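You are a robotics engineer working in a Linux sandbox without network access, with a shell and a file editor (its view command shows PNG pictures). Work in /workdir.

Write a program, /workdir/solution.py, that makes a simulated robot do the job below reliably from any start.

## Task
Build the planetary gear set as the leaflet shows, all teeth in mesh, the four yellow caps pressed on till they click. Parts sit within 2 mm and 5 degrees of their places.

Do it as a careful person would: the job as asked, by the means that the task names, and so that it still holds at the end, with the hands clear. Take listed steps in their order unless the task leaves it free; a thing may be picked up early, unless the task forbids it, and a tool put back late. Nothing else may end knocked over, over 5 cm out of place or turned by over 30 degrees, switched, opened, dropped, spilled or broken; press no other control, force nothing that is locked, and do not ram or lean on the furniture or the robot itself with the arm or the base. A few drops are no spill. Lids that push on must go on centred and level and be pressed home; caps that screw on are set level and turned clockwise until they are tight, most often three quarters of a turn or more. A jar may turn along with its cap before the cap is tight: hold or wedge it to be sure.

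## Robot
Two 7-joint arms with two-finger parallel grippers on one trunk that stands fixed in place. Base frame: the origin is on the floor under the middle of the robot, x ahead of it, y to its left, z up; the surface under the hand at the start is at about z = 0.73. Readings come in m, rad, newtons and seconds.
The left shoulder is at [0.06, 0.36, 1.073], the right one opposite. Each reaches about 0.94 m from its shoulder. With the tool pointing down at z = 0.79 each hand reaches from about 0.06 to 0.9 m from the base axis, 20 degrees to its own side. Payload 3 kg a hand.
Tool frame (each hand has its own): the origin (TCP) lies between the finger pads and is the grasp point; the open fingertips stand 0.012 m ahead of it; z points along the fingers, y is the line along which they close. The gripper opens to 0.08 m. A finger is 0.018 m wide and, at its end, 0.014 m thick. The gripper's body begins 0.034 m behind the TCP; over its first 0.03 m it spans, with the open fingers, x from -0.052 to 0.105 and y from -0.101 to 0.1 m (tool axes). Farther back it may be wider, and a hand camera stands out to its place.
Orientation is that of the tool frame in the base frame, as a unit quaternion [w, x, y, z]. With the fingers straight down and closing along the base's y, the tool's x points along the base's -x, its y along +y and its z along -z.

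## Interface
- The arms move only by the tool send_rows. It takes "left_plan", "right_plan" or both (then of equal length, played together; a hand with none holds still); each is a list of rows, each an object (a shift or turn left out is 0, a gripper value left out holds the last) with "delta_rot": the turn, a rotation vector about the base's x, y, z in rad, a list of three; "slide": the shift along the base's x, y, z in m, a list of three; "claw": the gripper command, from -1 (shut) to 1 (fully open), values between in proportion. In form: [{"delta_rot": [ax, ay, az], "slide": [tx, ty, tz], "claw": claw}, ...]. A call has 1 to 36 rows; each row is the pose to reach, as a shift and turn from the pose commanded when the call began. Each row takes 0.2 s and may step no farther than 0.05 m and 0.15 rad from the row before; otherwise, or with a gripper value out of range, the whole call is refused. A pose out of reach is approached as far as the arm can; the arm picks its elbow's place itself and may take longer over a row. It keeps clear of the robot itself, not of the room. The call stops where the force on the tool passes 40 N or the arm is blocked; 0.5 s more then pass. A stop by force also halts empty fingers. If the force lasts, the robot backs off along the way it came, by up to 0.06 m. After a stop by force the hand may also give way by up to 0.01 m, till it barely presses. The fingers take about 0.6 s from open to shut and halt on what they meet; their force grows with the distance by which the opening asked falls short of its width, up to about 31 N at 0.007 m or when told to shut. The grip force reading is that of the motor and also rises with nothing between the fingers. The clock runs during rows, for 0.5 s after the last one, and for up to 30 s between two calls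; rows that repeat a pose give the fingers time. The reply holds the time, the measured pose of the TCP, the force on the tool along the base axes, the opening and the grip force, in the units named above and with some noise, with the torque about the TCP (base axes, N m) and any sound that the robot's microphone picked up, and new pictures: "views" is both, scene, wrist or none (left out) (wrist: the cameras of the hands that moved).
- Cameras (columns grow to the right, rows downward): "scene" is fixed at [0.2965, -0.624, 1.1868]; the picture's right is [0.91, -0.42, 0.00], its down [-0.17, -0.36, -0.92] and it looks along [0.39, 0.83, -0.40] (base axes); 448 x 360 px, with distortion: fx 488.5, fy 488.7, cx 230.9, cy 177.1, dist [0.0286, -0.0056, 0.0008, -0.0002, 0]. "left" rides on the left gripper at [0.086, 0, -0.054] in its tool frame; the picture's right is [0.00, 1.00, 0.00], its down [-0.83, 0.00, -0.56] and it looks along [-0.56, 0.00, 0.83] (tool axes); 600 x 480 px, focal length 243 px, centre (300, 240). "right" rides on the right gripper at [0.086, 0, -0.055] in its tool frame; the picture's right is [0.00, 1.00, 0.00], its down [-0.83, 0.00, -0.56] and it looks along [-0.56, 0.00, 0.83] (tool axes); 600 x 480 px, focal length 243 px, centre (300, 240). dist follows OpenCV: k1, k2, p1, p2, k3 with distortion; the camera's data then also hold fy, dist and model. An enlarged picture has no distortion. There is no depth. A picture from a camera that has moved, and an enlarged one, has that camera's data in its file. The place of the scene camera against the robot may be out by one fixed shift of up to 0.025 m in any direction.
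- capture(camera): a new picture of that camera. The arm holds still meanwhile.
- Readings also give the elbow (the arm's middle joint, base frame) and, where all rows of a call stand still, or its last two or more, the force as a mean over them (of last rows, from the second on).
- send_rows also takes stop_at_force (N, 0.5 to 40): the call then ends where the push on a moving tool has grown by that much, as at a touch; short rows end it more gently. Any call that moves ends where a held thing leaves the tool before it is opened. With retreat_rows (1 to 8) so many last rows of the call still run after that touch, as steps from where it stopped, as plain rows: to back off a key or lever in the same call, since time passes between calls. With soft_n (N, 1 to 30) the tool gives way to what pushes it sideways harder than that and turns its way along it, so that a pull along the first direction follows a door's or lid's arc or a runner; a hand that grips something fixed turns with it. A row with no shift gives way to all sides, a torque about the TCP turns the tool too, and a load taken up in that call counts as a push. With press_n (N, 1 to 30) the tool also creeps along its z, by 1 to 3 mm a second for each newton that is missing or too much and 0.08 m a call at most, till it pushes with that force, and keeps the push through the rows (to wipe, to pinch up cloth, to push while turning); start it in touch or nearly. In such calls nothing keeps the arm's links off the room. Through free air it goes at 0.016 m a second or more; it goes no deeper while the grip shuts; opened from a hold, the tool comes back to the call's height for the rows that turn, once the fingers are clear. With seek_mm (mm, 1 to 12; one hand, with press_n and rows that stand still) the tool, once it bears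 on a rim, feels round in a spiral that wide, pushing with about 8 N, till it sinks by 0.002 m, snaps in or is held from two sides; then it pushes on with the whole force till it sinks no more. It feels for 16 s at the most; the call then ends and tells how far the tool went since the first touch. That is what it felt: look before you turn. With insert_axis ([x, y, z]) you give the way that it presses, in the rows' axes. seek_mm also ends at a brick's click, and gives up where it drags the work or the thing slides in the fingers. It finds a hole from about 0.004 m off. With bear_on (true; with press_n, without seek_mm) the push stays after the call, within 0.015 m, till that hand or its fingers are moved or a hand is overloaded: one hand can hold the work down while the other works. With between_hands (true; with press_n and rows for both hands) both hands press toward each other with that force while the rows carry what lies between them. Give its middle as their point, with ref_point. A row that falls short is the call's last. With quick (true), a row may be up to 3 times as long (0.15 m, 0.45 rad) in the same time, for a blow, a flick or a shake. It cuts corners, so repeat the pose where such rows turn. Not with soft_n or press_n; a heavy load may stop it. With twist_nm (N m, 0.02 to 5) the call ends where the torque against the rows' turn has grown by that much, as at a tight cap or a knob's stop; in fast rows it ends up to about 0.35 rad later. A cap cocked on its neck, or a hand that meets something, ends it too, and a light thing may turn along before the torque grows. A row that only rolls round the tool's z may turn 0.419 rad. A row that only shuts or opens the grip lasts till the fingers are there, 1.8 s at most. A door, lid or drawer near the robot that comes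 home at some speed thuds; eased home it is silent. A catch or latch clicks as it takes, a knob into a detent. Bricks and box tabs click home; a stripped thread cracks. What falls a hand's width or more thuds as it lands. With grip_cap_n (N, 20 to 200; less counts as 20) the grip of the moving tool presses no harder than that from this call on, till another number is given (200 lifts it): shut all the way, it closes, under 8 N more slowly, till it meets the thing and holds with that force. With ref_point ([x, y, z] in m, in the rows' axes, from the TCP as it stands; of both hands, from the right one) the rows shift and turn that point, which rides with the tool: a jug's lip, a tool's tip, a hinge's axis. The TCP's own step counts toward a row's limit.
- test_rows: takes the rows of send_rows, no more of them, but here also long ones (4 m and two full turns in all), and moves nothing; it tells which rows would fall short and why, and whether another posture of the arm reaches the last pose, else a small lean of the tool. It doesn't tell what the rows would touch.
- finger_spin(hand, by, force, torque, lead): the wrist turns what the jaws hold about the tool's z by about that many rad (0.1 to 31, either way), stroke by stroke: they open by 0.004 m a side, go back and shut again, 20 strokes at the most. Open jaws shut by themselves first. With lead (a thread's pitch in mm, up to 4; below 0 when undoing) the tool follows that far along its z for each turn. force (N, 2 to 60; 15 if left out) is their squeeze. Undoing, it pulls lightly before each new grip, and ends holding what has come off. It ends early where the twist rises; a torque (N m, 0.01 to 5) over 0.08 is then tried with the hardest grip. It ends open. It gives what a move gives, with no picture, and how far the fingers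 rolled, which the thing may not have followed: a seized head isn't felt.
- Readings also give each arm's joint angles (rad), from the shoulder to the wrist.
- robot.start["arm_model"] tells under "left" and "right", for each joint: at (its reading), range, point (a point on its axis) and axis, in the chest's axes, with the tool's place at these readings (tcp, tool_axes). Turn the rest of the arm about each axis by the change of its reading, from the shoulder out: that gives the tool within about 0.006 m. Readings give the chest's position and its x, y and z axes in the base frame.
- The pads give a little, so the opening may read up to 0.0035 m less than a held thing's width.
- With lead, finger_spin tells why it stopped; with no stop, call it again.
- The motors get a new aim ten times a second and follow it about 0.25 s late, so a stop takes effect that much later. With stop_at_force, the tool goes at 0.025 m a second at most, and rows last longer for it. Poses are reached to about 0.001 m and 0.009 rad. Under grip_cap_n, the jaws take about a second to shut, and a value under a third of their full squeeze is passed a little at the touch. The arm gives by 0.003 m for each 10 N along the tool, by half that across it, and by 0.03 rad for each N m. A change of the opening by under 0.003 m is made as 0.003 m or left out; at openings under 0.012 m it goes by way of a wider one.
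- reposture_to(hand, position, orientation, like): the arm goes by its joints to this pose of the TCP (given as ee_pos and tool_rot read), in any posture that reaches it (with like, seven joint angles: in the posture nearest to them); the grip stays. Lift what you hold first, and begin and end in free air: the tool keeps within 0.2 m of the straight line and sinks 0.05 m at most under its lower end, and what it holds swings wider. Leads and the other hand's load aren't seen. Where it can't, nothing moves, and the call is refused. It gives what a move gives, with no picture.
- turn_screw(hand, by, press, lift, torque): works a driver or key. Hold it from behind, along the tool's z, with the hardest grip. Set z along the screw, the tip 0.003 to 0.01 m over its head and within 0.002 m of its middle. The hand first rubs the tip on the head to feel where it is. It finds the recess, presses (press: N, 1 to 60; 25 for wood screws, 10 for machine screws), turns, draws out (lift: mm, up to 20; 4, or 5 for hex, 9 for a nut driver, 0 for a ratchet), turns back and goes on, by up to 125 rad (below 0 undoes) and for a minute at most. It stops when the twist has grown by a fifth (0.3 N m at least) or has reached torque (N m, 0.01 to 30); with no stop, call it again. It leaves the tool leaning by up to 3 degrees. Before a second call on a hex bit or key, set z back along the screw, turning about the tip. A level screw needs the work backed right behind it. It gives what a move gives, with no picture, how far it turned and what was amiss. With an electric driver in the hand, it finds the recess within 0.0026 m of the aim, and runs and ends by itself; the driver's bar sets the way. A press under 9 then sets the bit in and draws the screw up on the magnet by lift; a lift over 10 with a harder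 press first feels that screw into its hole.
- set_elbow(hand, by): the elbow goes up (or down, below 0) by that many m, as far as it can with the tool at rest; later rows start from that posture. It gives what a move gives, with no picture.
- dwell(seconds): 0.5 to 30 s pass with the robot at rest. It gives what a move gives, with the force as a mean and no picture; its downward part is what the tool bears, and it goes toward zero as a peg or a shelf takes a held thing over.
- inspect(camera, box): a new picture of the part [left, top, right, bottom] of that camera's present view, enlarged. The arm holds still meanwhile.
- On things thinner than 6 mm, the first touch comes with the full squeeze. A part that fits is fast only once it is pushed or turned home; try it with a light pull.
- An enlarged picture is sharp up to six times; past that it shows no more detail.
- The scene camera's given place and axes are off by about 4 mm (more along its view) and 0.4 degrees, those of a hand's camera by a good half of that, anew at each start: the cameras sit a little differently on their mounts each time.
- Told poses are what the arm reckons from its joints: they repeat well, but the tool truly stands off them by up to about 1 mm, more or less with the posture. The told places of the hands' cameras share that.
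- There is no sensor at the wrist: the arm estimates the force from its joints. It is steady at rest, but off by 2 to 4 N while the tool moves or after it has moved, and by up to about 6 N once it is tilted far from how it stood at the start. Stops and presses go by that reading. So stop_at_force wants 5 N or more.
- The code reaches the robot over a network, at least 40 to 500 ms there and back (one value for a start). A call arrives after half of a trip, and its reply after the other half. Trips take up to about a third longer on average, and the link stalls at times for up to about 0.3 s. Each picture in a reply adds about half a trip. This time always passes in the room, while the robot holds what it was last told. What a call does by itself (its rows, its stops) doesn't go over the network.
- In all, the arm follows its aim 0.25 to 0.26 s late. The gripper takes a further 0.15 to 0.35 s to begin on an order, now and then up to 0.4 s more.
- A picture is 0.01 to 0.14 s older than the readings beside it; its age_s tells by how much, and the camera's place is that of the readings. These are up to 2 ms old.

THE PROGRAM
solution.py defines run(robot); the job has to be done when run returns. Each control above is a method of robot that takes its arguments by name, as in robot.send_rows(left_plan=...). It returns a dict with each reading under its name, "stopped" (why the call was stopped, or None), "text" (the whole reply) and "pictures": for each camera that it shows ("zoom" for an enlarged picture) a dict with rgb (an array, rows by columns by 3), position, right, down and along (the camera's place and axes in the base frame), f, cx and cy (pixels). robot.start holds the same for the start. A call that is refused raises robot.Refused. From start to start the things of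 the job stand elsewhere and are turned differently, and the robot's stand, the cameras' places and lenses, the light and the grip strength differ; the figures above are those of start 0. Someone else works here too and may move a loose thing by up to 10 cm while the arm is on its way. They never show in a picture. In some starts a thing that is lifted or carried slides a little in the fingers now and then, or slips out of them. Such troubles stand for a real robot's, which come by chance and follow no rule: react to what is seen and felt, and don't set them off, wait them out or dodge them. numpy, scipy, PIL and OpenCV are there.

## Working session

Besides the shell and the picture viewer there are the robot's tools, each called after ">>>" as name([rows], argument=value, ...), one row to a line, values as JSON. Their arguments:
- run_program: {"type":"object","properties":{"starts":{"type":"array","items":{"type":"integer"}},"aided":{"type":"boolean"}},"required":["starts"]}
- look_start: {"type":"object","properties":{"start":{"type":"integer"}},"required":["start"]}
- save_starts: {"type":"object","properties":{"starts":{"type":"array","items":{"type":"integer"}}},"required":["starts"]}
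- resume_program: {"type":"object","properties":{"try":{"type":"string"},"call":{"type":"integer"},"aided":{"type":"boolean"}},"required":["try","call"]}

Start 0 reads:
time_s: 0.0
left_ee_pos: [0.519, 0.3532, 1.0584]
left_tool_rot: [0.0, 0.0, 1.0, -0.001]
left_ft_force: [0.0, 0.0, 0.0]
left_ft_torque: [0.0, 0.0, 0.0]
left_finger_gap: 0.0801
left_finger_force: 0.0
left_joint angles: [0.014, -0.25, 0.0, 2.381, 0.002, 1.009, 0.012]
left_elbow: [0.0622, 0.36, 1.4]
right_ee_pos: [0.5213, -0.0855, 1.0268]
right_tool_rot: [0.0, 0.0, 1.0, 0.0]
right_ft_force: [0.0, 0.0, 0.0]
right_ft_torque: [0.0, 0.0, 0.0]
right_finger_gap: 0.0801
right_finger_force: 0.1
right_joint angles: [0.405, 0.016, 0.131, 2.169, -0.003, 0.956, 0.538]
right_elbow: [0.1351, -0.3161, 1.388]
chest position: [-0.0001, -0.0, 1.073]
chest axes: [[1.0, 0.0, 0.0], [0.0, 1.0, 0.0], [0.0, 0.0, 1.0]]
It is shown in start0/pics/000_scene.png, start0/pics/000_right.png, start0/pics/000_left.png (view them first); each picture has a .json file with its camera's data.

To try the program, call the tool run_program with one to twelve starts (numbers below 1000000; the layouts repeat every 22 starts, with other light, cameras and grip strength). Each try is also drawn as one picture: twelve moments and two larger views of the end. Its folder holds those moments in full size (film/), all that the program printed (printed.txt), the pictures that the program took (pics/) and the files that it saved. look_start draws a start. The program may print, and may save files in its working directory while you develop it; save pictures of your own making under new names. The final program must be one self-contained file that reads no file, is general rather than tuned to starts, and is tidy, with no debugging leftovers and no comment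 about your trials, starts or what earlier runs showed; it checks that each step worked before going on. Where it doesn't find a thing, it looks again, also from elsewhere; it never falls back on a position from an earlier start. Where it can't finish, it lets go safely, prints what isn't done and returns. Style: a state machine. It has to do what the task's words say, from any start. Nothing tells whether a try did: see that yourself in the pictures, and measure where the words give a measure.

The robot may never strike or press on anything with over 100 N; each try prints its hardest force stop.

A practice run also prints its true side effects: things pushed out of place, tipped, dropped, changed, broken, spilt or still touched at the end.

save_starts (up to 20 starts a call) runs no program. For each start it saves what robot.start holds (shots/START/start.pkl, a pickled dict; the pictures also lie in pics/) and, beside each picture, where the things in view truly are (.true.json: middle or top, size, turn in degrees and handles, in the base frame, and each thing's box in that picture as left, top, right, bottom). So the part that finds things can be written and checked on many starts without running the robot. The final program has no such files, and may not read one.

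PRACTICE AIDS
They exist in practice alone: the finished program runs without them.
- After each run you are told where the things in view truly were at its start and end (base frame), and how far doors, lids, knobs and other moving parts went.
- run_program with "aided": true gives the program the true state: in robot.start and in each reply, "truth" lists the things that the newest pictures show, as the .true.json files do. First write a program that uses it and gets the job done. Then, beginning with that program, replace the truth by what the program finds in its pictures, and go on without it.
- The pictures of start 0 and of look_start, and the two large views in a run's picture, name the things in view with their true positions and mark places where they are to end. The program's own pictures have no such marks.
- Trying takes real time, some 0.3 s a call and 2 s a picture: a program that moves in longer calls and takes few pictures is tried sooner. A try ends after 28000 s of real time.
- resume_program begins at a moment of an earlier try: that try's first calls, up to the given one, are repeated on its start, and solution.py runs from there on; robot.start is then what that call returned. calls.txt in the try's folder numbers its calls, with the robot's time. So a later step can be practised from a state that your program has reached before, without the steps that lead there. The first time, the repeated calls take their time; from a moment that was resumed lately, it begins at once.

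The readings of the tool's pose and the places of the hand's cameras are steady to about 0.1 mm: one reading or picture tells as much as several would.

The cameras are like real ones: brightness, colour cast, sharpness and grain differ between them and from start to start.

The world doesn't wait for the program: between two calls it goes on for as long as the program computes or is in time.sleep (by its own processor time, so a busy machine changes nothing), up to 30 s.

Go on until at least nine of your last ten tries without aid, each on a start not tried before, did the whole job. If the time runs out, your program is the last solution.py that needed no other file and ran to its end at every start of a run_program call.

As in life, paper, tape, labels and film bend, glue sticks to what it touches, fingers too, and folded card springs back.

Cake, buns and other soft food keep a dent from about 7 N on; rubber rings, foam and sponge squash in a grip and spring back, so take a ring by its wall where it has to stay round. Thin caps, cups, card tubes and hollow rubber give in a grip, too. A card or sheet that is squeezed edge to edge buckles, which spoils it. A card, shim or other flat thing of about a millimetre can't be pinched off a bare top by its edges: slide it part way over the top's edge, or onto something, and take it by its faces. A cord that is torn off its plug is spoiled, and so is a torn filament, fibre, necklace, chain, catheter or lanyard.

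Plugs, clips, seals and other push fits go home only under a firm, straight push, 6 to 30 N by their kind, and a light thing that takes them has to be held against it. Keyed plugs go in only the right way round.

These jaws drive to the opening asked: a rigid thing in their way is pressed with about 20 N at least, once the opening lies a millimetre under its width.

```bash
cd /workdir; ls -laR . | head -50; cat start0/pics/*.json; nproc; free -g; python3 -c "import cv2, scipy, numpy; print(cv2.__version__, scipy.__version__, numpy.__version__)"
```

```text
.:
total 16
drwxr-xr-x  4 agent agent 4096 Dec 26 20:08 .
drwxr-xr-x 22 root  root  4096 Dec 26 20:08 ..
drwxr-xr-x  2 agent agent 4096 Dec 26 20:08 pics
drwxr-xr-x  3 agent agent 4096 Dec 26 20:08 start0

./pics:
total 8
drwxr-xr-x 2 agent agent 4096 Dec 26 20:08 .
drwxr-xr-x 4 agent agent 4096 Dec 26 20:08 ..

./start0:
total 12
drwxr-xr-x 3 agent agent 4096 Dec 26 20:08 .
drwxr-xr-x 4 agent agent 4096 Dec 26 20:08 ..
drwxr-xr-x 2 agent agent 4096 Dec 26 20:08 pics

./start0/pics:
total 1100
drwxr-xr-x 2 agent agent   4096 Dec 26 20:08 .
drwxr-xr-x 3 agent agent   4096 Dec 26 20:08 ..
-rw-r--r-- 1 agent agent    196 Jan  1  1970 000_left.json
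-rw-r--r-- 1 agent agent 444327 Jan  1  1970 000_left.png
-rw-r--r-- 1 agent agent    195 Jan  1  1970 000_right.json
-rw-r--r-- 1 agent agent 392025 Jan  1  1970 000_right.png
-rw-r--r-- 1 agent agent    277 Jan  1  1970 000_scene.json
-rw-r--r-- 1 agent agent 264000 Jan  1  1970 000_scene.png
{"position": [0.4331, 0.3538, 1.113], "right": [0.0009, 1.0, -0.0007], "down": [0.8267, -0.0004, 0.5626], "along": [0.5626, -0.0011, -0.8267], "f": 243.4, "cx": 300.0, "cy": 240.0, "age_s": 0.078}{"position": [0.4366, -0.0863, 1.0833], "right": [-0.0006, 1.0, 0.0006], "down": [0.8268, 0.0002, 0.5627], "along": [0.5627, 0.0008, -0.8268], "f": 243.4, "cx": 300.0, "cy": 240.0, "age_s": 0.09}{"position": [0.2965, -0.624, 1.1868], "right": [0.9063, -0.4226, 0.0], "down": [-0.1671, -0.3584, -0.9185], "along": [0.3882, 0.8324, -0.3954], "f": 488.5, "cx": 230.9, "cy": 177.1, "fy": 488.7, "dist": [0.0286, -0.0056, 0.0008, -0.0002, 0], "model": "radial", "age_s": 0.078}2
               total        used        free      shared  buff/cache   available
Mem:               3           0           3           0           0           3
Swap:              0           0           0
4.12.0 1.16.1 2.3.5
```

View /workdir/start0/pics/000_scene.png

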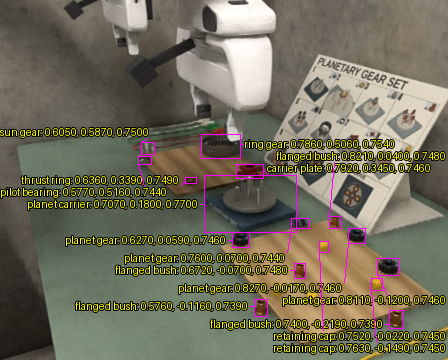

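View /workdir/start0/pics/000_right.png

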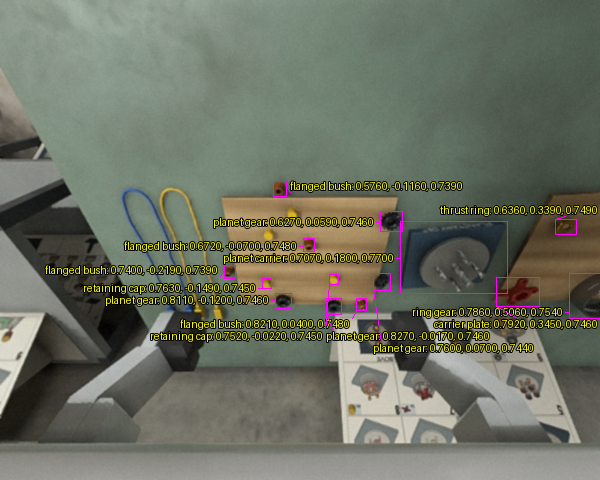

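View /workdir/start0/pics/000_left.png

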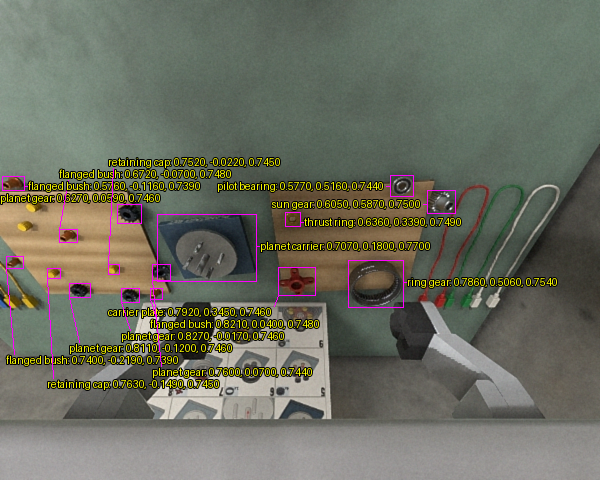

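>>> save_starts(starts=[0,1,2,3,4,5,6,7,8,9,10,11,12,13,14,15,16,17,18,19])

```text
shots/0: start.pkl, pics/000_scene.true.json, pics/000_right.true.json, pics/000_left.true.json
shots/1: start.pkl, pics/000_scene.true.json, pics/000_right.true.json, pics/000_left.true.json
shots/2: start.pkl, pics/000_scene.true.json, pics/000_right.true.json, pics/000_left.true.json
shots/3: start.pkl, pics/000_scene.true.json, pics/000_right.true.json, pics/000_left.true.json
shots/4: start.pkl, pics/000_scene.true.json, pics/000_right.true.json, pics/000_left.true.json
shots/5: start.pkl, pics/000_scene.true.json, pics/000_right.true.json, pics/000_left.true.json
shots/6: start.pkl, pics/000_scene.true.json, pics/000_right.true.json, pics/000_left.true.json
shots/7: start.pkl, pics/000_scene.true.json, pics/000_right.true.json, pics/000_left.true.json
shots/8: start.pkl, pics/000_scene.true.json, pics/000_right.true.json, pics/000_left.true.json
shots/9: start.pkl, pics/000_scene.true.json, pics/000_right.true.json, pics/000_left.true.json
shots/10: start.pkl, pics/000_scene.true.json, pics/000_right.true.json, pics/000_left.true.json
shots/11: start.pkl, pics/000_scene.true.json, pics/000_right.true.json, pics/000_left.true.json
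shots/12: start.pkl, pics/000_scene.true.json, pics/000_right.true.json, pics/000_left.true.json
shots/13: start.pkl, pics/000_scene.true.json, pics/000_right.true.json, pics/000_left.true.json
shots/14: start.pkl, pics/000_scene.true.json, pics/000_right.true.json, pics/000_left.true.json
shots/15: start.pkl, pics/000_scene.true.json, pics/000_right.true.json, pics/000_left.true.json
shots/16: start.pkl, pics/000_scene.true.json, pics/000_right.true.json, pics/000_left.true.json
shots/17: start.pkl, pics/000_scene.true.json, pics/000_right.true.json, pics/000_left.true.json
shots/18: start.pkl, pics/000_scene.true.json, pics/000_right.true.json, pics/000_left.true.json
shots/19: start.pkl, pics/000_scene.true.json, pics/000_right.true.json, pics/000_left.true.json
```

```bash
cd /workdir; python3 -c "
import json,pickle
d=json.load(open('shots/0/pics/000_left.true.json'))
print(type(d))
for t in (d if isinstance(d,list) else d.items()): print(t)
s=pickle.load(open('shots/0/start.pkl','rb'))
for k,v in s.items():
    if k=='pictures':
        for c,p in v.items(): print(c,{kk:(vv if kk!='rgb' else vv.shape) for kk,vv in p.items()})
    else: print(k,v)
"
```

```text
<class 'dict'>
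('time_s', 0.0)
('things', [{'name': 'planet carrier', 'centre': [0.707, 0.18, 0.77], 'size': [0.15, 0.13, 0.08], 'yaw': -84.0, 'tilt': 0, 'foot_top_z': [0.73, 0.81], 'box': [157, 214, 256, 281]}, {'name': 'thrust ring', 'centre': [0.636, 0.339, 0.749], 'size': [0.026, 0.026, 0.004], 'yaw': -87.0, 'tilt': 0, 'foot_top_z': [0.747, 0.751], 'box': [285, 212, 300, 226]}, {'name': 'sun gear', 'centre': [0.605, 0.587, 0.75], 'size': [0.035, 0.035, 0.031], 'yaw': 36.0, 'tilt': 19, 'foot_top_z': [0.727, 0.773], 'box': [427, 190, 455, 213]}, {'name': 'ring gear', 'centre': [0.786, 0.506, 0.754], 'size': [0.104, 0.104, 0.03], 'yaw': 96.0, 'tilt': 0, 'foot_top_z': [0.739, 0.769], 'box': [348, 260, 403, 307]}, {'name': 'carrier plate', 'centre': [0.792, 0.345, 0.746], 'size': [0.077, 0.077, 0.015], 'yaw': 98.0, 'tilt': 0, 'foot_top_z': [0.739, 0.754], 'box': [278, 267, 315, 295]}, {'name': 'pilot bearing', 'centre': [0.577, 0.516, 0.744], 'size': [0.032, 0.032, 0.01], 'yaw': 129.0, 'tilt': 0, 'foot_top_z': [0.739, 0.749], 'box': [390, 175, 413, 196]}, {'name': 'flanged bush', 'centre': [0.821, 0.04, 0.748], 'size': [0.019, 0.019, 0.018], 'yaw': 78.0, 'tilt': 0, 'foot_top_z': [0.739, 0.757], 'box': [150, 288, 162, 299]}, {'name': 'planet gear', 'centre': [0.627, 0.059, 0.746], 'size': [0.031, 0.031, 0.014], 'yaw': -87.0, 'tilt': 0, 'foot_top_z': [0.739, 0.753], 'box': [117, 204, 141, 223]}, {'name': 'flanged bush', 'centre': [0.672, -0.07, 0.748], 'size': [0.019, 0.019, 0.018], 'yaw': 6.0, 'tilt': 0, 'foot_top_z': [0.739, 0.757], 'box': [59, 229, 77, 242]}, {'name': 'planet gear', 'centre': [0.827, -0.017, 0.746], 'size': [0.031, 0.031, 0.014], 'yaw': 111.0, 'tilt': 0, 'foot_top_z': [0.739, 0.753], 'box': [121, 288, 139, 302]}, {'name': 'flanged bush', 'centre': [0.576, -0.116, 0.739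], 'size': [0.019, 0.019, 0.018], 'yaw': -18.0, 'tilt': 0, 'foot_top_z': [0.73, 0.748], 'box': [2, 176, 24, 190]}, {'name': 'planet gear', 'centre': [0.811, -0.12, 0.746], 'size': [0.031, 0.031, 0.014], 'yaw': -20.0, 'tilt': 0, 'foot_top_z': [0.739, 0.753], 'box': [69, 283, 90, 297]}, {'name': 'flanged bush', 'centre': [0.74, -0.219, 0.739], 'size': [0.019, 0.019, 0.018], 'yaw': 175.0, 'tilt': 0, 'foot_top_z': [0.73, 0.748], 'box': [6, 256, 23, 268]}, {'name': 'planet gear', 'centre': [0.76, 0.07, 0.744], 'size': [0.031, 0.031, 0.014], 'yaw': -171.0, 'tilt': 34, 'foot_top_z': [0.728, 0.76], 'box': [152, 264, 170, 280]}, {'name': 'retaining cap', 'centre': [0.752, -0.022, 0.745], 'size': [0.015, 0.015, 0.013], 'yaw': 95.0, 'tilt': 0, 'foot_top_z': [0.739, 0.752], 'box': [108, 264, 119, 274]}, {'name': 'retaining cap', 'centre': [0.763, -0.149, 0.745], 'size': [0.015, 0.015, 0.013], 'yaw': -30.0, 'tilt': 0, 'foot_top_z': [0.739, 0.752], 'box': [47, 268, 60, 278]}])
stopped None
text time_s: 0.0
left_ee_pos: [0.519, 0.3532, 1.0584]
left_tool_rot: [0.0, 0.0, 1.0, -0.001]
left_ft_force: [0.0, 0.0, 0.0]
left_ft_torque: [0.0, 0.0, 0.0]
left_finger_gap: 0.0801
left_finger_force: 0.0
left_joint angles: [0.014, -0.25, 0.0, 2.381, 0.002, 1.009, 0.012]
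left_elbow: [0.0622, 0.36, 1.4]
right_ee_pos: [0.5213, -0.0855, 1.0268]
right_tool_rot: [0.0, 0.0, 1.0, 0.0]
right_ft_force: [0.0, 0.0, 0.0]
right_ft_torque: [0.0, 0.0, 0.0]
right_finger_gap: 0.0801
right_finger_force: 0.1
right_joint angles: [0.405, 0.016, 0.131, 2.169, -0.003, 0.956, 0.538]
right_elbow: [0.1351, -0.3161, 1.388]
chest position: [-0.0001, -0.0, 1.073]
chest axes: [[1.0, 0.0, 0.0], [0.0, 1.0, 0.0], [0.0, 0.0, 1.0]]
time_s 0.0
left_ee_pos [0.519, 0.3532, 1.0584]
left_tool_rot [0.0, 0.0, 1.0, -0.001]
left_ft_force [0.0, 0.0, 0.0]
left_ft_torque [0.0, 0.0, 0.0]
left_finger_gap 0.0801
left_finger_force 0.0
left_joint angles [0.014, -0.25, 0.0, 2.381, 0.002, 1.009, 0.012]
left_elbow [0.0622, 0.36, 1.4]
right_ee_pos [0.5213, -0.0855, 1.0268]
right_tool_rot [0.0, 0.0, 1.0, 0.0]
right_ft_force [0.0, 0.0, 0.0]
right_ft_torque [0.0, 0.0, 0.0]
right_finger_gap 0.0801
right_finger_force 0.1
right_joint angles [0.405, 0.016, 0.131, 2.169, -0.003, 0.956, 0.538]
right_elbow [0.1351, -0.3161, 1.388]
chest position [-0.0001, -0.0, 1.073]
chest axes [[1.0, 0.0, 0.0], [0.0, 1.0, 0.0], [0.0, 0.0, 1.0]]
scene {'position': array([ 0.2965, -0.624 ,  1.1868]), 'right': array([ 0.9063, -0.4226,  0.    ]), 'down': array([-0.1671, -0.3584, -0.9185]), 'along': array([ 0.3882,  0.8324, -0.3954]), 'f': 488.5, 'cx': 230.9, 'cy': 177.1, 'fy': 488.7, 'dist': array([ 0.0286, -0.0056,  0.0008, -0.0002,  0.    ]), 'model': 'radial', 'age_s': 0.078, 'rgb': (360, 448, 3)}
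right {'position': array([ 0.4366, -0.0863,  1.0833]), 'right': array([-6.e-04,  1.e+00,  6.e-04]), 'down': array([8.268e-01, 2.000e-04, 5.627e-01]), 'along': array([ 5.627e-01,  8.000e-04, -8.268e-01]), 'f': 243.4, 'cx': 300.0, 'cy': 240.0, 'age_s': 0.09, 'rgb': (480, 600, 3)}
left {'position': array([0.4331, 0.3538, 1.113 ]), 'right': array([ 9.e-04,  1.e+00, -7.e-04]), 'down': array([ 8.267e-01, -4.000e-04,  5.626e-01]), 'along': array([ 0.5626, -0.0011, -0.8267]), 'f': 243.4, 'cx': 300.0, 'cy': 240.0, 'age_s': 0.078, 'rgb': (480, 600, 3)}
arm_model {'left': {'at': [0.01361, -0.25011, 0.0007, 2.38133, 0.00175, 1.0095, 0.01239], 'range': [[-2.86234, 2.86234], [-1.72788, 1.72788], [-2.86234, 2.86234], [0.10472, 3.03687], [-2.86234, 2.86234], [-0.57596, 3.12414], [-3.64774, 2.07694]], 'point': [[0.06, 0.36, 0.0], [0.06, 0.36, 0.0], [-0.0182, 0.3611, 0.3062], [0.0617, 0.3599, 0.3266], [0.4308, 0.3547, 0.1923], [0.4308, 0.3547, 0.1923], [0.5189, 0.3534, 0.0854]], 'axis': [[0.0, 0.0, -1.0], [0.0136, 0.9999, 0.0], [0.2474, -0.0034, -0.9689], [0.0142, 0.9999, 0.0002], [-0.8469, 0.0119, 0.5316], [0.0133, 0.9999, -0.0013], [-0.0008, 0.0013, 1.0]], 'slides': [False, False, False, False, False, False, False], 'tcp': [0.519, 0.3533, -0.0146], 'tool_axes': [[-1.0, 0.0009, -0.0008], [0.0009, 1.0, -0.0013], [0.0008, -0.0013, -1.0]]}, 'right': {'at': [0.40561, 0.01536, 0.13142, 2.16944, -0.00297, 0.95627, 0.53791], 'range': [[-2.86234, 2.86234], [-1.72788, 1.72788], [-2.86234, 2.86234], [0.10472, 3.03687], [-2.86234, 2.86234], [-0.57596, 3.12414], [-3.64774, 2.07694]], 'point': [[0.06, -0.36, 0.0], [0.06, -0.36, 0.0], [0.0645, -0.3581, 0.316], [0.1354, -0.3159, 0.3147], [0.4457, -0.1307, 0.1609], [0.4457, -0.1307, 0.1609], [0.5213, -0.0856, 0.0539]], 'axis': [[0.0, 0.0, 1.0], [-0.3945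, 0.9189, 0.0], [0.0142, 0.0061, 0.9999], [-0.5115, 0.8593, 0.002], [0.7017, 0.4191, -0.5761], [-0.513, 0.8584, -0.0005], [0.0007, -0.0001, -1.0]], 'slides': [False, False, False, False, False, False, False], 'tcp': [0.5214, -0.0856, -0.0461], 'tool_axes': [[-1.0, -0.0007, -0.0007], [-0.0007, 1.0, -0.0001], [0.0007, -0.0001, -1.0]]}}
```

```bash
cd /workdir; python3 -c "
from PIL import Image
im=Image.open('shots/0/pics/000_scene.png'); im=im.resize((im.width*2,im.height*2),Image.LANCZOS); im.save('/tmp/a.png')
"
```

```text
(no output)
```

View /tmp/a.png

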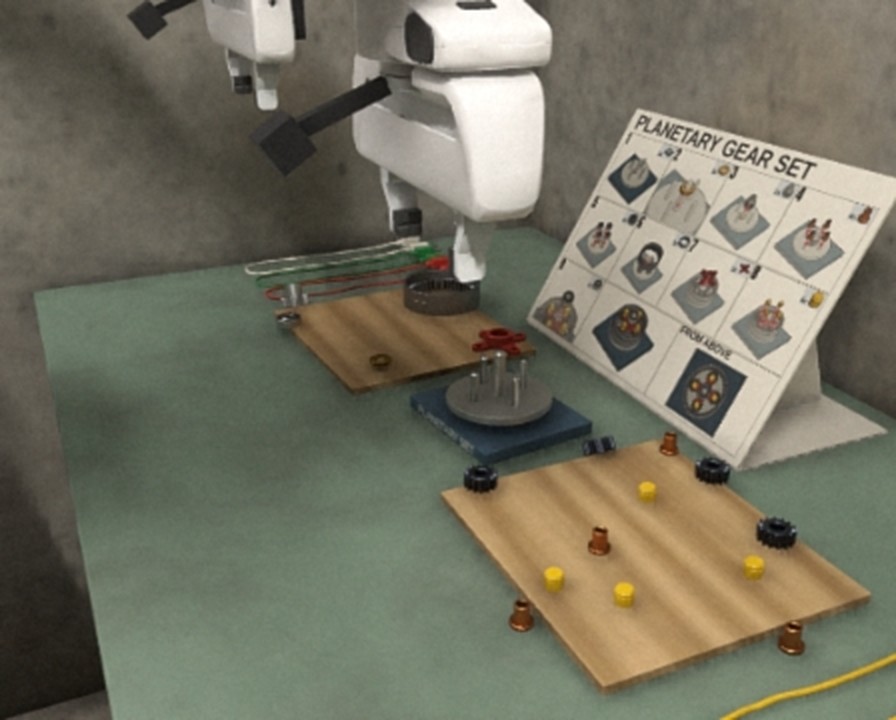

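```bash
cd /workdir; cat > summ.py <<'E'
import json,pickle,sys
for s in range(20):
    T={}
    for c in ['scene','left','right']:
        for t in json.load(open(f'shots/{s}/pics/000_{c}.true.json'))['things']:
            T[(t['name'],tuple(t['centre']))]=t
    st=pickle.load(open(f'shots/{s}/start.pkl','rb'))
    out=[]
    for (n,c),t in sorted(T.items()):
        if n=='planet carrier': car=t
        elif t['tilt']>0: out.append(f"{n}@{c[0]:.2f},{c[1]:.2f},{c[2]:.3f} t{t['tilt']}")
    xs=[c[0] for n,c in T]; ys=[c[1] for n,c in T]
    sun=[c for n,c in T if n=='ring gear']; pl=[round(c[1],2) for n,c in T if n=='planet gear']
    print(s,len(T),'car',car['centre'],car['yaw'],'x',min(xs),max(xs),'y',min(ys),max(ys),'ring',sun,'L',st['left_ee_pos'],'R',st['right_ee_pos'],out)
    names=set(n for n,c in T)
print(names)
E
python3 summ.py
```

```text
0 16 car [0.707, 0.18, 0.77] -84.0 x 0.576 0.827 y -0.219 0.587 ring [(0.786, 0.506, 0.754)] L [0.519, 0.3532, 1.0584] R [0.5213, -0.0855, 1.0268] ['planet gear@0.76,0.07,0.744 t34', 'sun gear@0.60,0.59,0.750 t19']
1 16 car [0.67, 0.085, 0.77] -90.0 x 0.576 0.827 y -0.338 0.422 ring [(0.81, 0.422, 0.754)] L [0.5388, 0.2182, 1.0679] R [0.4698, -0.217, 1.0388] ['pilot bearing@0.58,0.39,0.742 t28', 'planet gear@0.58,-0.25,0.742 t19', 'planet gear@0.58,-0.10,0.742 t22', 'planet gear@0.59,-0.03,0.743 t25', 'retaining cap@0.60,-0.34,0.736 t180', 'sun gear@0.71,0.19,0.750 t19']
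2 16 car [0.67, 0.035, 0.77] -90.0 x 0.577 0.834 y -0.366 0.363 ring [(0.75, 0.363, 0.754)] L [0.5823, 0.2495, 1.0764] R [0.5639, -0.2787, 1.0368] ['planet gear@0.58,-0.19,0.743 t24', 'planet gear@0.58,-0.14,0.742 t21', 'planet gear@0.74,-0.37,0.741 t18', 'sun gear@0.83,0.16,0.751 t23']
3 16 car [0.578, 0.127, 0.77] -16.0 x 0.524 0.787 y -0.244 0.487 ring [(0.699, 0.487, 0.754)] L [0.4809, 0.2182, 1.0646] R [0.5286, -0.2093, 1.0707] ['flanged bush@0.53,-0.23,0.743 t35', 'pilot bearing@0.52,0.39,0.739 t17', 'planet gear@0.76,0.03,0.741 t19', 'planet gear@0.79,-0.16,0.743 t29']
4 16 car [0.725, 0.079, 0.77] -11.0 x 0.575 0.872 y -0.313 0.473 ring [(0.605, 0.411, 0.754)] L [0.5452, 0.263, 0.9996] R [0.4926, -0.2729, 1.0102] ['flanged bush@0.60,-0.03,0.743 t36', 'pilot bearing@0.83,0.34,0.743 t32', 'planet gear@0.64,-0.31,0.743 t27', 'planet gear@0.84,-0.21,0.745 t37', 'retaining cap@0.87,-0.16,0.738 t90', 'sun gear@0.84,0.26,0.751 t26']
5 16 car [0.62, -0.015, 0.77] -90.0 x 0.529 0.791 y -0.403 0.35 ring [(0.701, 0.35, 0.754)] L [0.6021, 0.198, 1.0069] R [0.5186, -0.3624, 1.0489] ['carrier plate@0.76,0.09,0.744 t11', 'flanged bush@0.61,-0.11,0.738 t103', 'flanged bush@0.79,-0.36,0.743 t37', 'pilot bearing@0.53,0.13,0.740 t19', 'planet gear@0.53,-0.32,0.744 t30']
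6 16 car [0.72, 0.135, 0.77] -90.0 x 0.627 0.895 y -0.268 0.54 ring [(0.792, 0.333, 0.754)] L [0.5113, 0.1916, 1.0174] R [0.5589, -0.1884, 0.9968] ['flanged bush@0.83,-0.27,0.743 t33', 'pilot bearing@0.69,0.54,0.739 t18', 'planet gear@0.63,-0.20,0.742 t20', 'planet gear@0.65,-0.27,0.742 t20', 'planet gear@0.83,0.03,0.742 t21', 'planet gear@0.89,-0.09,0.744 t32', 'sun gear@0.90,0.46,0.750 t19']
7 16 car [0.681, 0.068, 0.77] 12.0 x 0.527 0.786 y -0.318 0.444 ring [(0.743, 0.408, 0.754)] L [0.5199, 0.2144, 1.0536] R [0.4738, -0.2349, 1.0187] ['planet gear@0.55,-0.03,0.743 t25', 'planet gear@0.79,-0.21,0.744 t31', 'retaining cap@0.53,-0.31,0.737 t90', 'retaining cap@0.72,-0.01,0.736 t180', 'sun gear@0.53,0.23,0.750 t20']
8 16 car [0.656, 0.083, 0.77] 123.0 x 0.578 0.834 y -0.33 0.424 ring [(0.834, 0.424, 0.754)] L [0.5492, 0.1803, 1.0977] R [0.5864, -0.2773, 1.0238] ['flanged bush@0.81,-0.33,0.738 t103', 'planet gear@0.81,-0.02,0.742 t22']
9 16 car [0.687, 0.044, 0.77] -63.0 x 0.576 0.844 y -0.326 0.348 ring [(0.844, 0.348, 0.752)] L [0.5289, 0.1739, 1.0217] R [0.5021, -0.2471, 1.049] ['planet gear@0.61,-0.08,0.743 t30', 'ring gear@0.84,0.35,0.752 t8']
10 16 car [0.668, 0.038, 0.77] 86.0 x 0.527 0.768 y -0.381 0.375 ring [(0.756, 0.36, 0.754)] L [0.6513, 0.2126, 0.9947] R [0.4559, -0.255, 1.0269] ['flanged bush@0.53,-0.37,0.738 t103', 'flanged bush@0.76,-0.38,0.738 t103', 'pilot bearing@0.53,0.21,0.742 t32']
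11 16 car [0.62, 0.085, 0.77] -90.0 x 0.533 0.791 y -0.317 0.441 ring [(0.787, 0.441, 0.753)] L [0.5423, 0.2668, 1.038] R [0.4779, -0.2362, 1.0045] ['flanged bush@0.78,-0.32,0.743 t33', 'flanged bush@0.79,-0.08,0.743 t34', 'planet gear@0.53,-0.21,0.743 t28', 'planet gear@0.54,-0.03,0.744 t32', 'planet gear@0.68,-0.32,0.742 t22', 'retaining cap@0.74,0.00,0.736 t180', 'ring gear@0.79,0.44,0.753 t9', 'sun gear@0.66,0.22,0.751 t22']
12 16 car [0.62, 0.085, 0.77] -90.0 x 0.542 0.846 y -0.28 0.385 ring [(0.542, 0.363, 0.754)] L [0.4813, 0.1848, 1.0766] R [0.5613, -0.2026, 1.0169] ['pilot bearing@0.54,0.20,0.741 t26', 'planet gear@0.79,-0.19,0.742 t22', 'sun gear@0.66,0.20,0.751 t21']
13 16 car [0.744, -0.027, 0.77] -110.0 x 0.575 0.819 y -0.443 0.295 ring [(0.58, 0.295, 0.753)] L [0.6003, 0.122, 1.0753] R [0.5552, -0.3318, 1.084] ['flanged bush@0.57,-0.17,0.743 t30', 'pilot bearing@0.69,0.11,0.742 t29', 'planet gear@0.82,-0.41,0.743 t28', 'retaining cap@0.77,-0.44,0.736 t180', 'ring gear@0.58,0.29,0.753 t9']
14 16 car [0.589, 0.033, 0.77] 88.0 x 0.533 0.785 y -0.369 0.441 ring [(0.703, 0.279, 0.754)] L [0.6804, 0.1346, 1.0986] R [0.5717, -0.322, 1.0284] ['pilot bearing@0.54,0.21,0.743 t35', 'planet gear@0.53,-0.29,0.743 t29', 'planet gear@0.54,-0.09,0.743 t30', 'planet gear@0.79,-0.30,0.744 t34', 'sun gear@0.58,0.44,0.750 t19']
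15 16 car [0.653, 0.057, 0.77] 86.0 x 0.528 0.774 y -0.318 0.418 ring [(0.726, 0.406, 0.754)] L [0.5274, 0.2554, 1.0011] R [0.5011, -0.1872, 1.0076] ['planet gear@0.53,-0.19,0.743 t26', 'sun gear@0.53,0.35,0.751 t22']
16 16 car [0.609, 0.011, 0.77] 88.0 x 0.53 0.784 y -0.368 0.418 ring [(0.716, 0.391, 0.754)] L [0.5992, 0.1102, 1.0595] R [0.509, -0.3078, 1.0501] ['pilot bearing@0.54,0.33,0.741 t24', 'planet gear@0.78,-0.20,0.745 t37']
17 16 car [0.67, 0.085, 0.77] -90.0 x 0.595 0.838 y -0.328 0.444 ring [(0.831, 0.444, 0.751)] L [0.549, 0.2369, 1.0113] R [0.6163, -0.3269, 1.0446] ['flanged bush@0.62,-0.33,0.738 t103', 'planet gear@0.74,-0.03,0.744 t30', 'planet gear@0.84,-0.19,0.743 t27', 'retaining cap@0.80,-0.01,0.736 t180', 'ring gear@0.83,0.44,0.751 t7']
18 16 car [0.62, 0.185, 0.77] -90.0 x 0.528 0.791 y -0.229 0.547 ring [(0.788, 0.483, 0.753)] L [0.4653, 0.2971, 1.083] R [0.6791, -0.1442, 1.0337] ['flanged bush@0.69,-0.23,0.738 t103', 'flanged bush@0.79,-0.12,0.743 t35', 'planet gear@0.53,-0.14,0.743 t30', 'planet gear@0.79,0.05,0.743 t30', 'ring gear@0.79,0.48,0.753 t9', 'sun gear@0.53,0.32,0.751 t22']
19 16 car [0.67, 0.212, 0.77] -175.0 x 0.524 0.79 y -0.221 0.526 ring [(0.678, 0.526, 0.754)] L [0.4688, 0.2412, 0.9945] R [0.601, -0.1164, 1.0326] ['flanged bush@0.63,-0.22,0.743 t35', 'planet gear@0.52,-0.10,0.742 t24', 'sun gear@0.79,0.52,0.751 t25']
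{'retaining cap', 'planet gear', 'thrust ring', 'planet carrier', 'flanged bush', 'sun gear', 'pilot bearing', 'carrier plate', 'ring gear'}
```

```bash
cd /workdir; python3 -c "
from PIL import Image
W=Image.new('RGB',(448*4,360*3))
for i in range(12):
    W.paste(Image.open(f'shots/{i+1}/pics/000_scene.png'),((i%4)*448,(i//4)*360))
W.save('/tmp/a.png')
"
```

```text
(no output)
```

View /tmp/a.png

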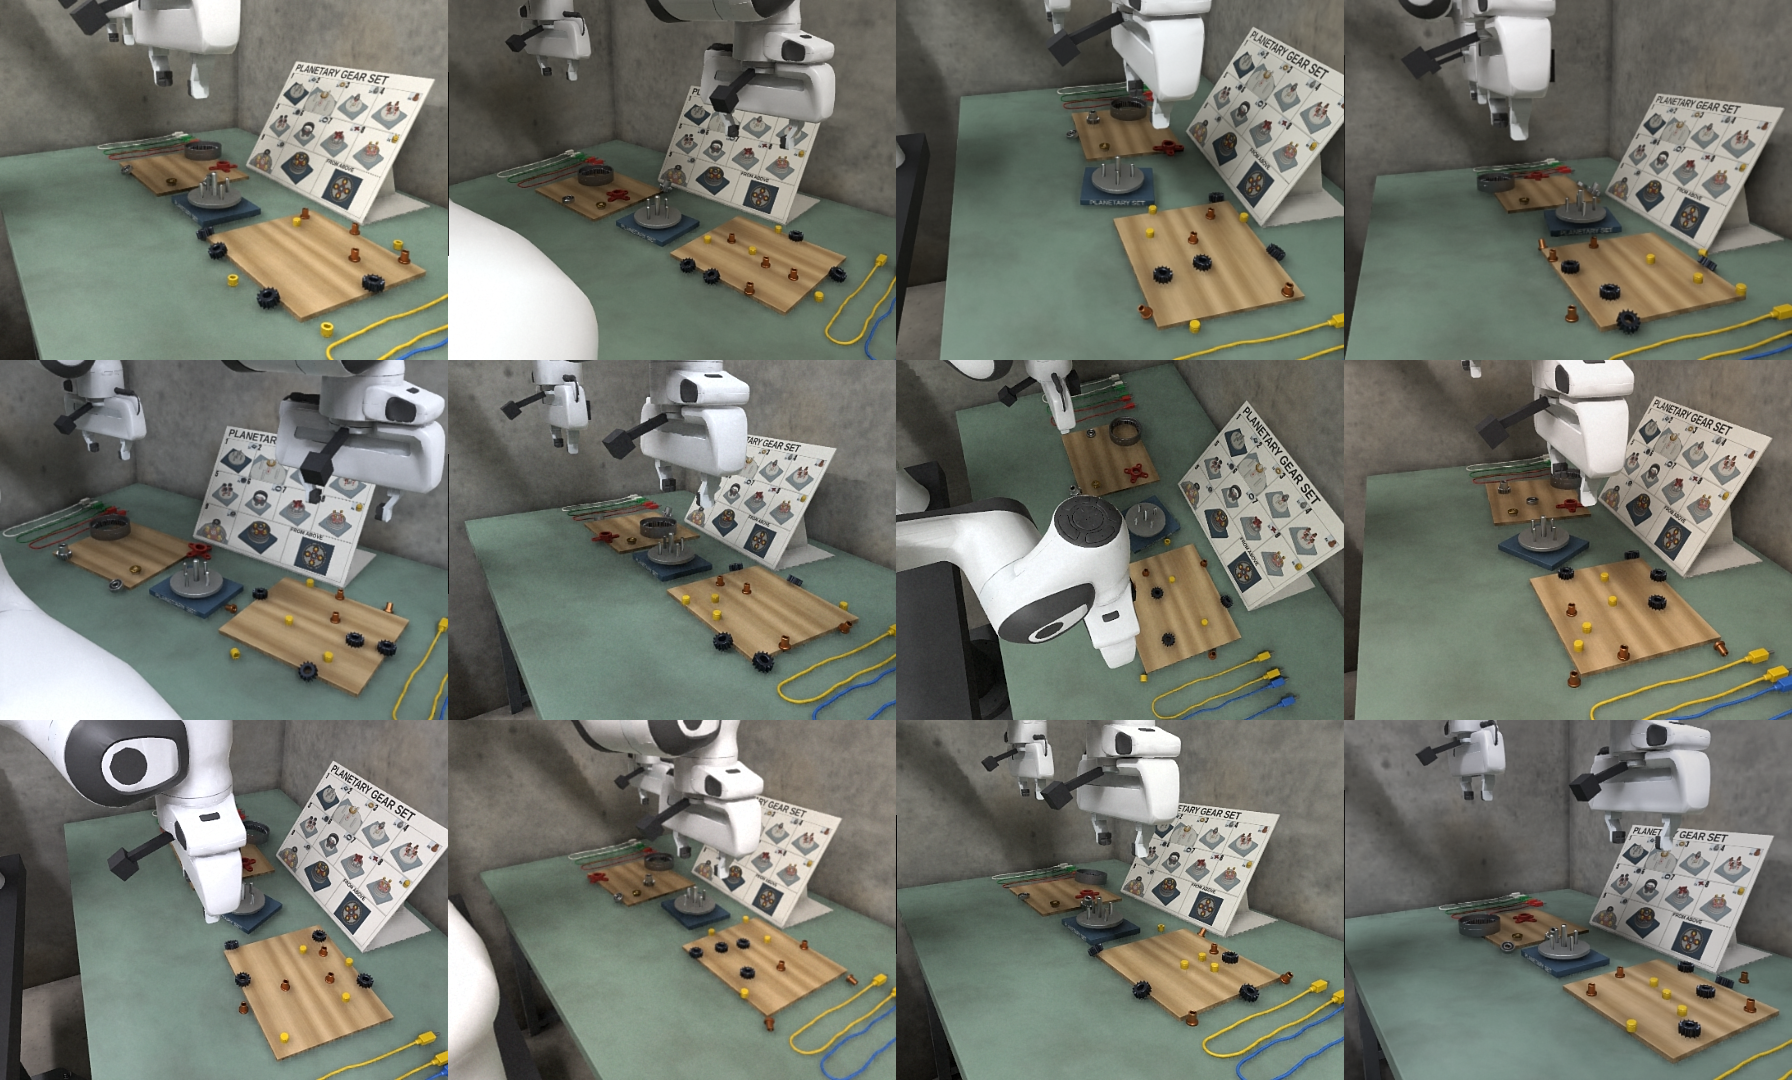

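```bash
cd /workdir; cat > solution.py <<'E'
import numpy as np
from scipy.spatial.transform import Rotation as Rot
def quat(q): return Rot.from_quat([q[1],q[2],q[3],q[0]])
DOWN=Rot.from_matrix(np.diag([-1.,1,-1]))
def run(robot):
    st=[robot.start]
    def move(h,p,R=DOWN,claw=None,**k):
        s=st[0]; p0=np.array(s[h+'_ee_pos']); R0=quat(s[h+'_tool_rot'])
        d=np.array(p)-p0; w=(R*R0.inv()).as_rotvec()
        n=int(max(1,np.ceil(np.linalg.norm(d)/0.04),np.ceil(np.linalg.norm(w)/0.12)))
        rows=[{'slide':list(d*(i+1)/n),'delta_rot':list(w*(i+1)/n)} for i in range(n)]
        if claw is not None:
            for r in rows: r['claw']=claw
        st[0]=robot.send_rows(**{h+'_plan':rows},**k); print(st[0]['text'])
    move('left',[0.45,0.45,1.1])
    move('right',[0.72,0.17,1.08],Rot.from_rotvec([0,-0.3,0])*DOWN,views='wrist')
    r=robot.capture(camera='right'); print(r['text'], r.keys())
    for b in [(150,130,300,250),(300,130,450,250),(150,230,300,350),(300,230,450,350),(100,100,500,420)]:
        r=robot.inspect(camera='right',box=list(b)); print({k:(v if k!='rgb' else v.shape) for k,v in r['pictures']['zoom'].items()})
    for b in [(270,50,360,122),(340,80,430,152),(260,100,350,172),(320,120,410,192),(260,140,350,212),(320,160,410,232)]:
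        r=robot.inspect(camera='scene',box=list(b))
E
```

```text
(no output)
```

>>> run_program(starts=[0])

```text
start 0: the program ran to its end; ended at 7 s after 14 calls; force stops 0; side effects: none; picture: runs/002_start0/film.png
truly, at the start (base frame, m): planet carrier middle [0.707, 0.18, 0.77], turned -84.0 degrees; thrust ring middle [0.636, 0.339, 0.749], turned -87.0 degrees; sun gear middle [0.605, 0.587, 0.75], turned 36.0 degrees; ring gear middle [0.786, 0.506, 0.754], turned 96.0 degrees; carrier plate middle [0.792, 0.345, 0.746], turned 98.0 degrees; pilot bearing middle [0.577, 0.516, 0.744], turned 129.0 degrees; flanged bush middle [0.821, 0.04, 0.748], turned 78.0 degrees; planet gear middle [0.627, 0.059, 0.746], turned -87.0 degrees; flanged bush middle [0.672, -0.07, 0.748], turned 6.0 degrees; planet gear middle [0.827, -0.017, 0.746], turned 111.0 degrees; flanged bush middle [0.576, -0.116, 0.739], turned -18.0 degrees; planet gear middle [0.811, -0.12, 0.746], turned -20.0 degrees; flanged bush middle [0.74, -0.219, 0.739], turned 175.0 degrees; planet gear middle [0.76, 0.07, 0.744], turned -171.0 degrees; retaining cap middle [0.752, -0.022, 0.745], turned 95.0 degrees; retaining cap middle [0.763, -0.149, 0.745], turned -30.0 degrees
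truly, at the end (base frame, m): planet carrier middle [0.707, 0.18, 0.77], turned -84.0 degrees; thrust ring middle [0.636, 0.339, 0.749], turned -87.0 degrees; sun gear middle [0.605, 0.587, 0.75], turned 36.0 degrees; ring gear middle [0.786, 0.506, 0.754], turned 96.0 degrees; carrier plate middle [0.792, 0.345, 0.746], turned 98.0 degrees; pilot bearing middle [0.577, 0.516, 0.744], turned 129.0 degrees; flanged bush middle [0.821, 0.04, 0.748], turned 78.0 degrees; planet gear middle [0.627, 0.059, 0.746], turned -87.0 degrees; flanged bush middle [0.672, -0.07, 0.748], turned 6.0 degrees; planet gear middle [0.827, -0.017, 0.746], turned 111.0 degrees; flanged bush middle [0.576, -0.116, 0.739], turned -18.0 degrees; planet gear middle [0.811, -0.12, 0.746], turned -20.0 degrees; flanged bush middle [0.74, -0.219, 0.739], turned 175.0 degrees; planet gear middle [0.76, 0.07, 0.744], turned -171.0 degrees; retaining cap middle [0.752, -0.022, 0.745], turned 95.0 degrees; retaining cap middle [0.763, -0.149, 0.745], turned -30.0 degrees
 1.388]
left joints allow a turn about the tool's z of: [4.363, -3.316]
chest position: [0.0, -0.0001, 1.073]
chest axes: [[1.0, 0.0, -0.0001], [0.0, 1.0, 0.0001], [0.0001, -0.0001, 1.0]]
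time_s: 4.0
left_ee_pos: [0.4501, 0.4501, 1.0997]
left_tool_rot: [0.001, 0.0, 1.0, -0.001]
left_ft_force: [0.3, 0.4, 0.8]
left_ft_torque: [0.02, -0.02, 0.02]
left_finger_gap: 0.0801
left_finger_force: 0.0
left_joint angles: [-0.084, -0.48, -0.129, 2.477, -0.065, 1.143, -0.173]
left_elbow: [-0.014, 0.3651, 1.3912]
right_ee_pos: [0.7068, 0.1537, 1.0763]
right_tool_rot: [0.141, 0.0, 0.99, 0.0]
right_ft_force: [0.9, -4.5, 1.2]
right_ft_torque: [0.47, -0.08, 0.22]
right_finger_gap: 0.0801
right_finger_force: 0.0
right_joint angles: [0.684, 1.047, 0.099, 0.489, -0.276, 1.4, 0.744]
right_elbow: [0.299, -0.1549, 1.16]
right hand out of reach, approached as far as the arm can: row 9 (row 9: the arm is stretched; short by 0.022 m and 0.017 rad)
right joints allow a turn about the tool's z of: [1.396, -4.363]
chest position: [0.0, 0.0001, 1.073]
chest axes: [[1.0, 0.0001, -0.0001], [-0.0001, 1.0, -0.0001], [0.0001, 0.0001, 1.0]]
taken dict_keys(['stopped', 'text', 'taken', 'pictures'])
{'position': array([0.6104, 0.1526, 1.1068]), 'right': array([1.e-04, 1.e+00, 7.e-04]), 'down': array([ 6.371e-01, -6.000e-04,  7.707e-01]), 'along': array([ 7.708e-01,  5.000e-04, -6.371e-01]), 'f': 973.5, 'cx': 600.0, 'cy': 440.0, 'age_s': 0.086, 'rgb': (480, 600, 3)}
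{'position': array([0.6104, 0.1526, 1.1068]), 'right': array([1.e-04, 1.e+00, 8.e-04]), 'down': array([ 6.371e-01, -7.000e-04,  7.707e-01]), 'along': array([ 7.707e-01,  5.000e-04, -6.371e-01]), 'f': 973.5, 'cx': 0.0, 'cy': 440.0, 'age_s': 0.073, 'rgb': (480, 600, 3)}
{'position': array([0.6104, 0.1526, 1.1069]), 'right': array([1.e-04, 1.e+00, 9.e-04]), 'down': array([ 0.6371, -0.0008,  0.7707]), 'along': array([ 7.707e-01,  6.000e-04, -6.371e-01]), 'f': 973.5, 'cx': 600.0, 'cy': 40.0, 'age_s': 0.097, 'rgb': (480, 600, 3)}
{'position': array([0.6104, 0.1526, 1.1069]), 'right': array([-0.   ,  1.   ,  0.001]), 'down': array([ 0.6371, -0.0008,  0.7707]), 'along': array([ 7.707e-01,  6.000e-04, -6.371e-01]), 'f': 973.5, 'cx': 0.0, 'cy': 40.0, 'age_s': 0.102, 'rgb': (480, 600, 3)}
{'position': array([0.6104, 0.1526, 1.1069]), 'right': array([-0.   ,  1.   ,  0.001]), 'down': array([ 0.6371, -0.0008,  0.7707]), 'along': array([ 7.707e-01,  6.000e-04, -6.371e-01]), 'f': 365.1, 'cx': 300.0, 'cy': 210.0, 'age_s': 0.099, 'rgb': (480, 600, 3)}
```

```bash
cd /workdir; ls -R runs/002_start0 | head -50; cat runs/002_start0/calls.txt | cut -c1-200; python3 -c "
from PIL import Image
import glob
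fs=sorted(glob.glob('runs/002_start0/pics/*zoom*.png'))
W=Image.new('RGB',(1200,960))
for i,f in enumerate(fs[:4]):
    W.paste(Image.open(f),((i%2)*600,(i//2)*480))
W.rotate(180).save('/tmp/a.png')
"
```

```text
runs/002_start0:
calls.txt
film
film.png
pics
printed.txt
solution.py

runs/002_start0/film:
00_0s.png
01_0s.png
02_0s.png
03_5s.png
04_5s.png
05_5s.png
06_5s.png
07_5s.png
08_5s.png
09_7s.png
10_7s.png
11_7s.png

runs/002_start0/pics:
000_left.json
000_left.png
000_right.json
000_right.png
000_scene.json
000_scene.png
002_right.json
002_right.png
003_right.json
003_right.png
004_zoom.json
004_zoom.png
005_zoom.json
005_zoom.png
006_zoom.json
006_zoom.png
007_zoom.json
007_zoom.png
009_zoom.json
009_zoom.png
010_zoom.json
010_zoom.png
011_zoom.json
011_zoom.png
012_zoom.json
012_zoom.png
013_zoom.json
1 1.4 s send_rows
2 4.0 s send_rows
3 4.3 s capture
4 4.5 s inspect
5 4.7 s inspect
6 5.0 s inspect
7 5.3 s inspect
8 5.5 s inspect
9 5.7 s inspect
10 5.9 s inspect
11 6.1 s inspect
12 6.4 s inspect
13 6.6 s inspect
14 6.8 s inspect
```

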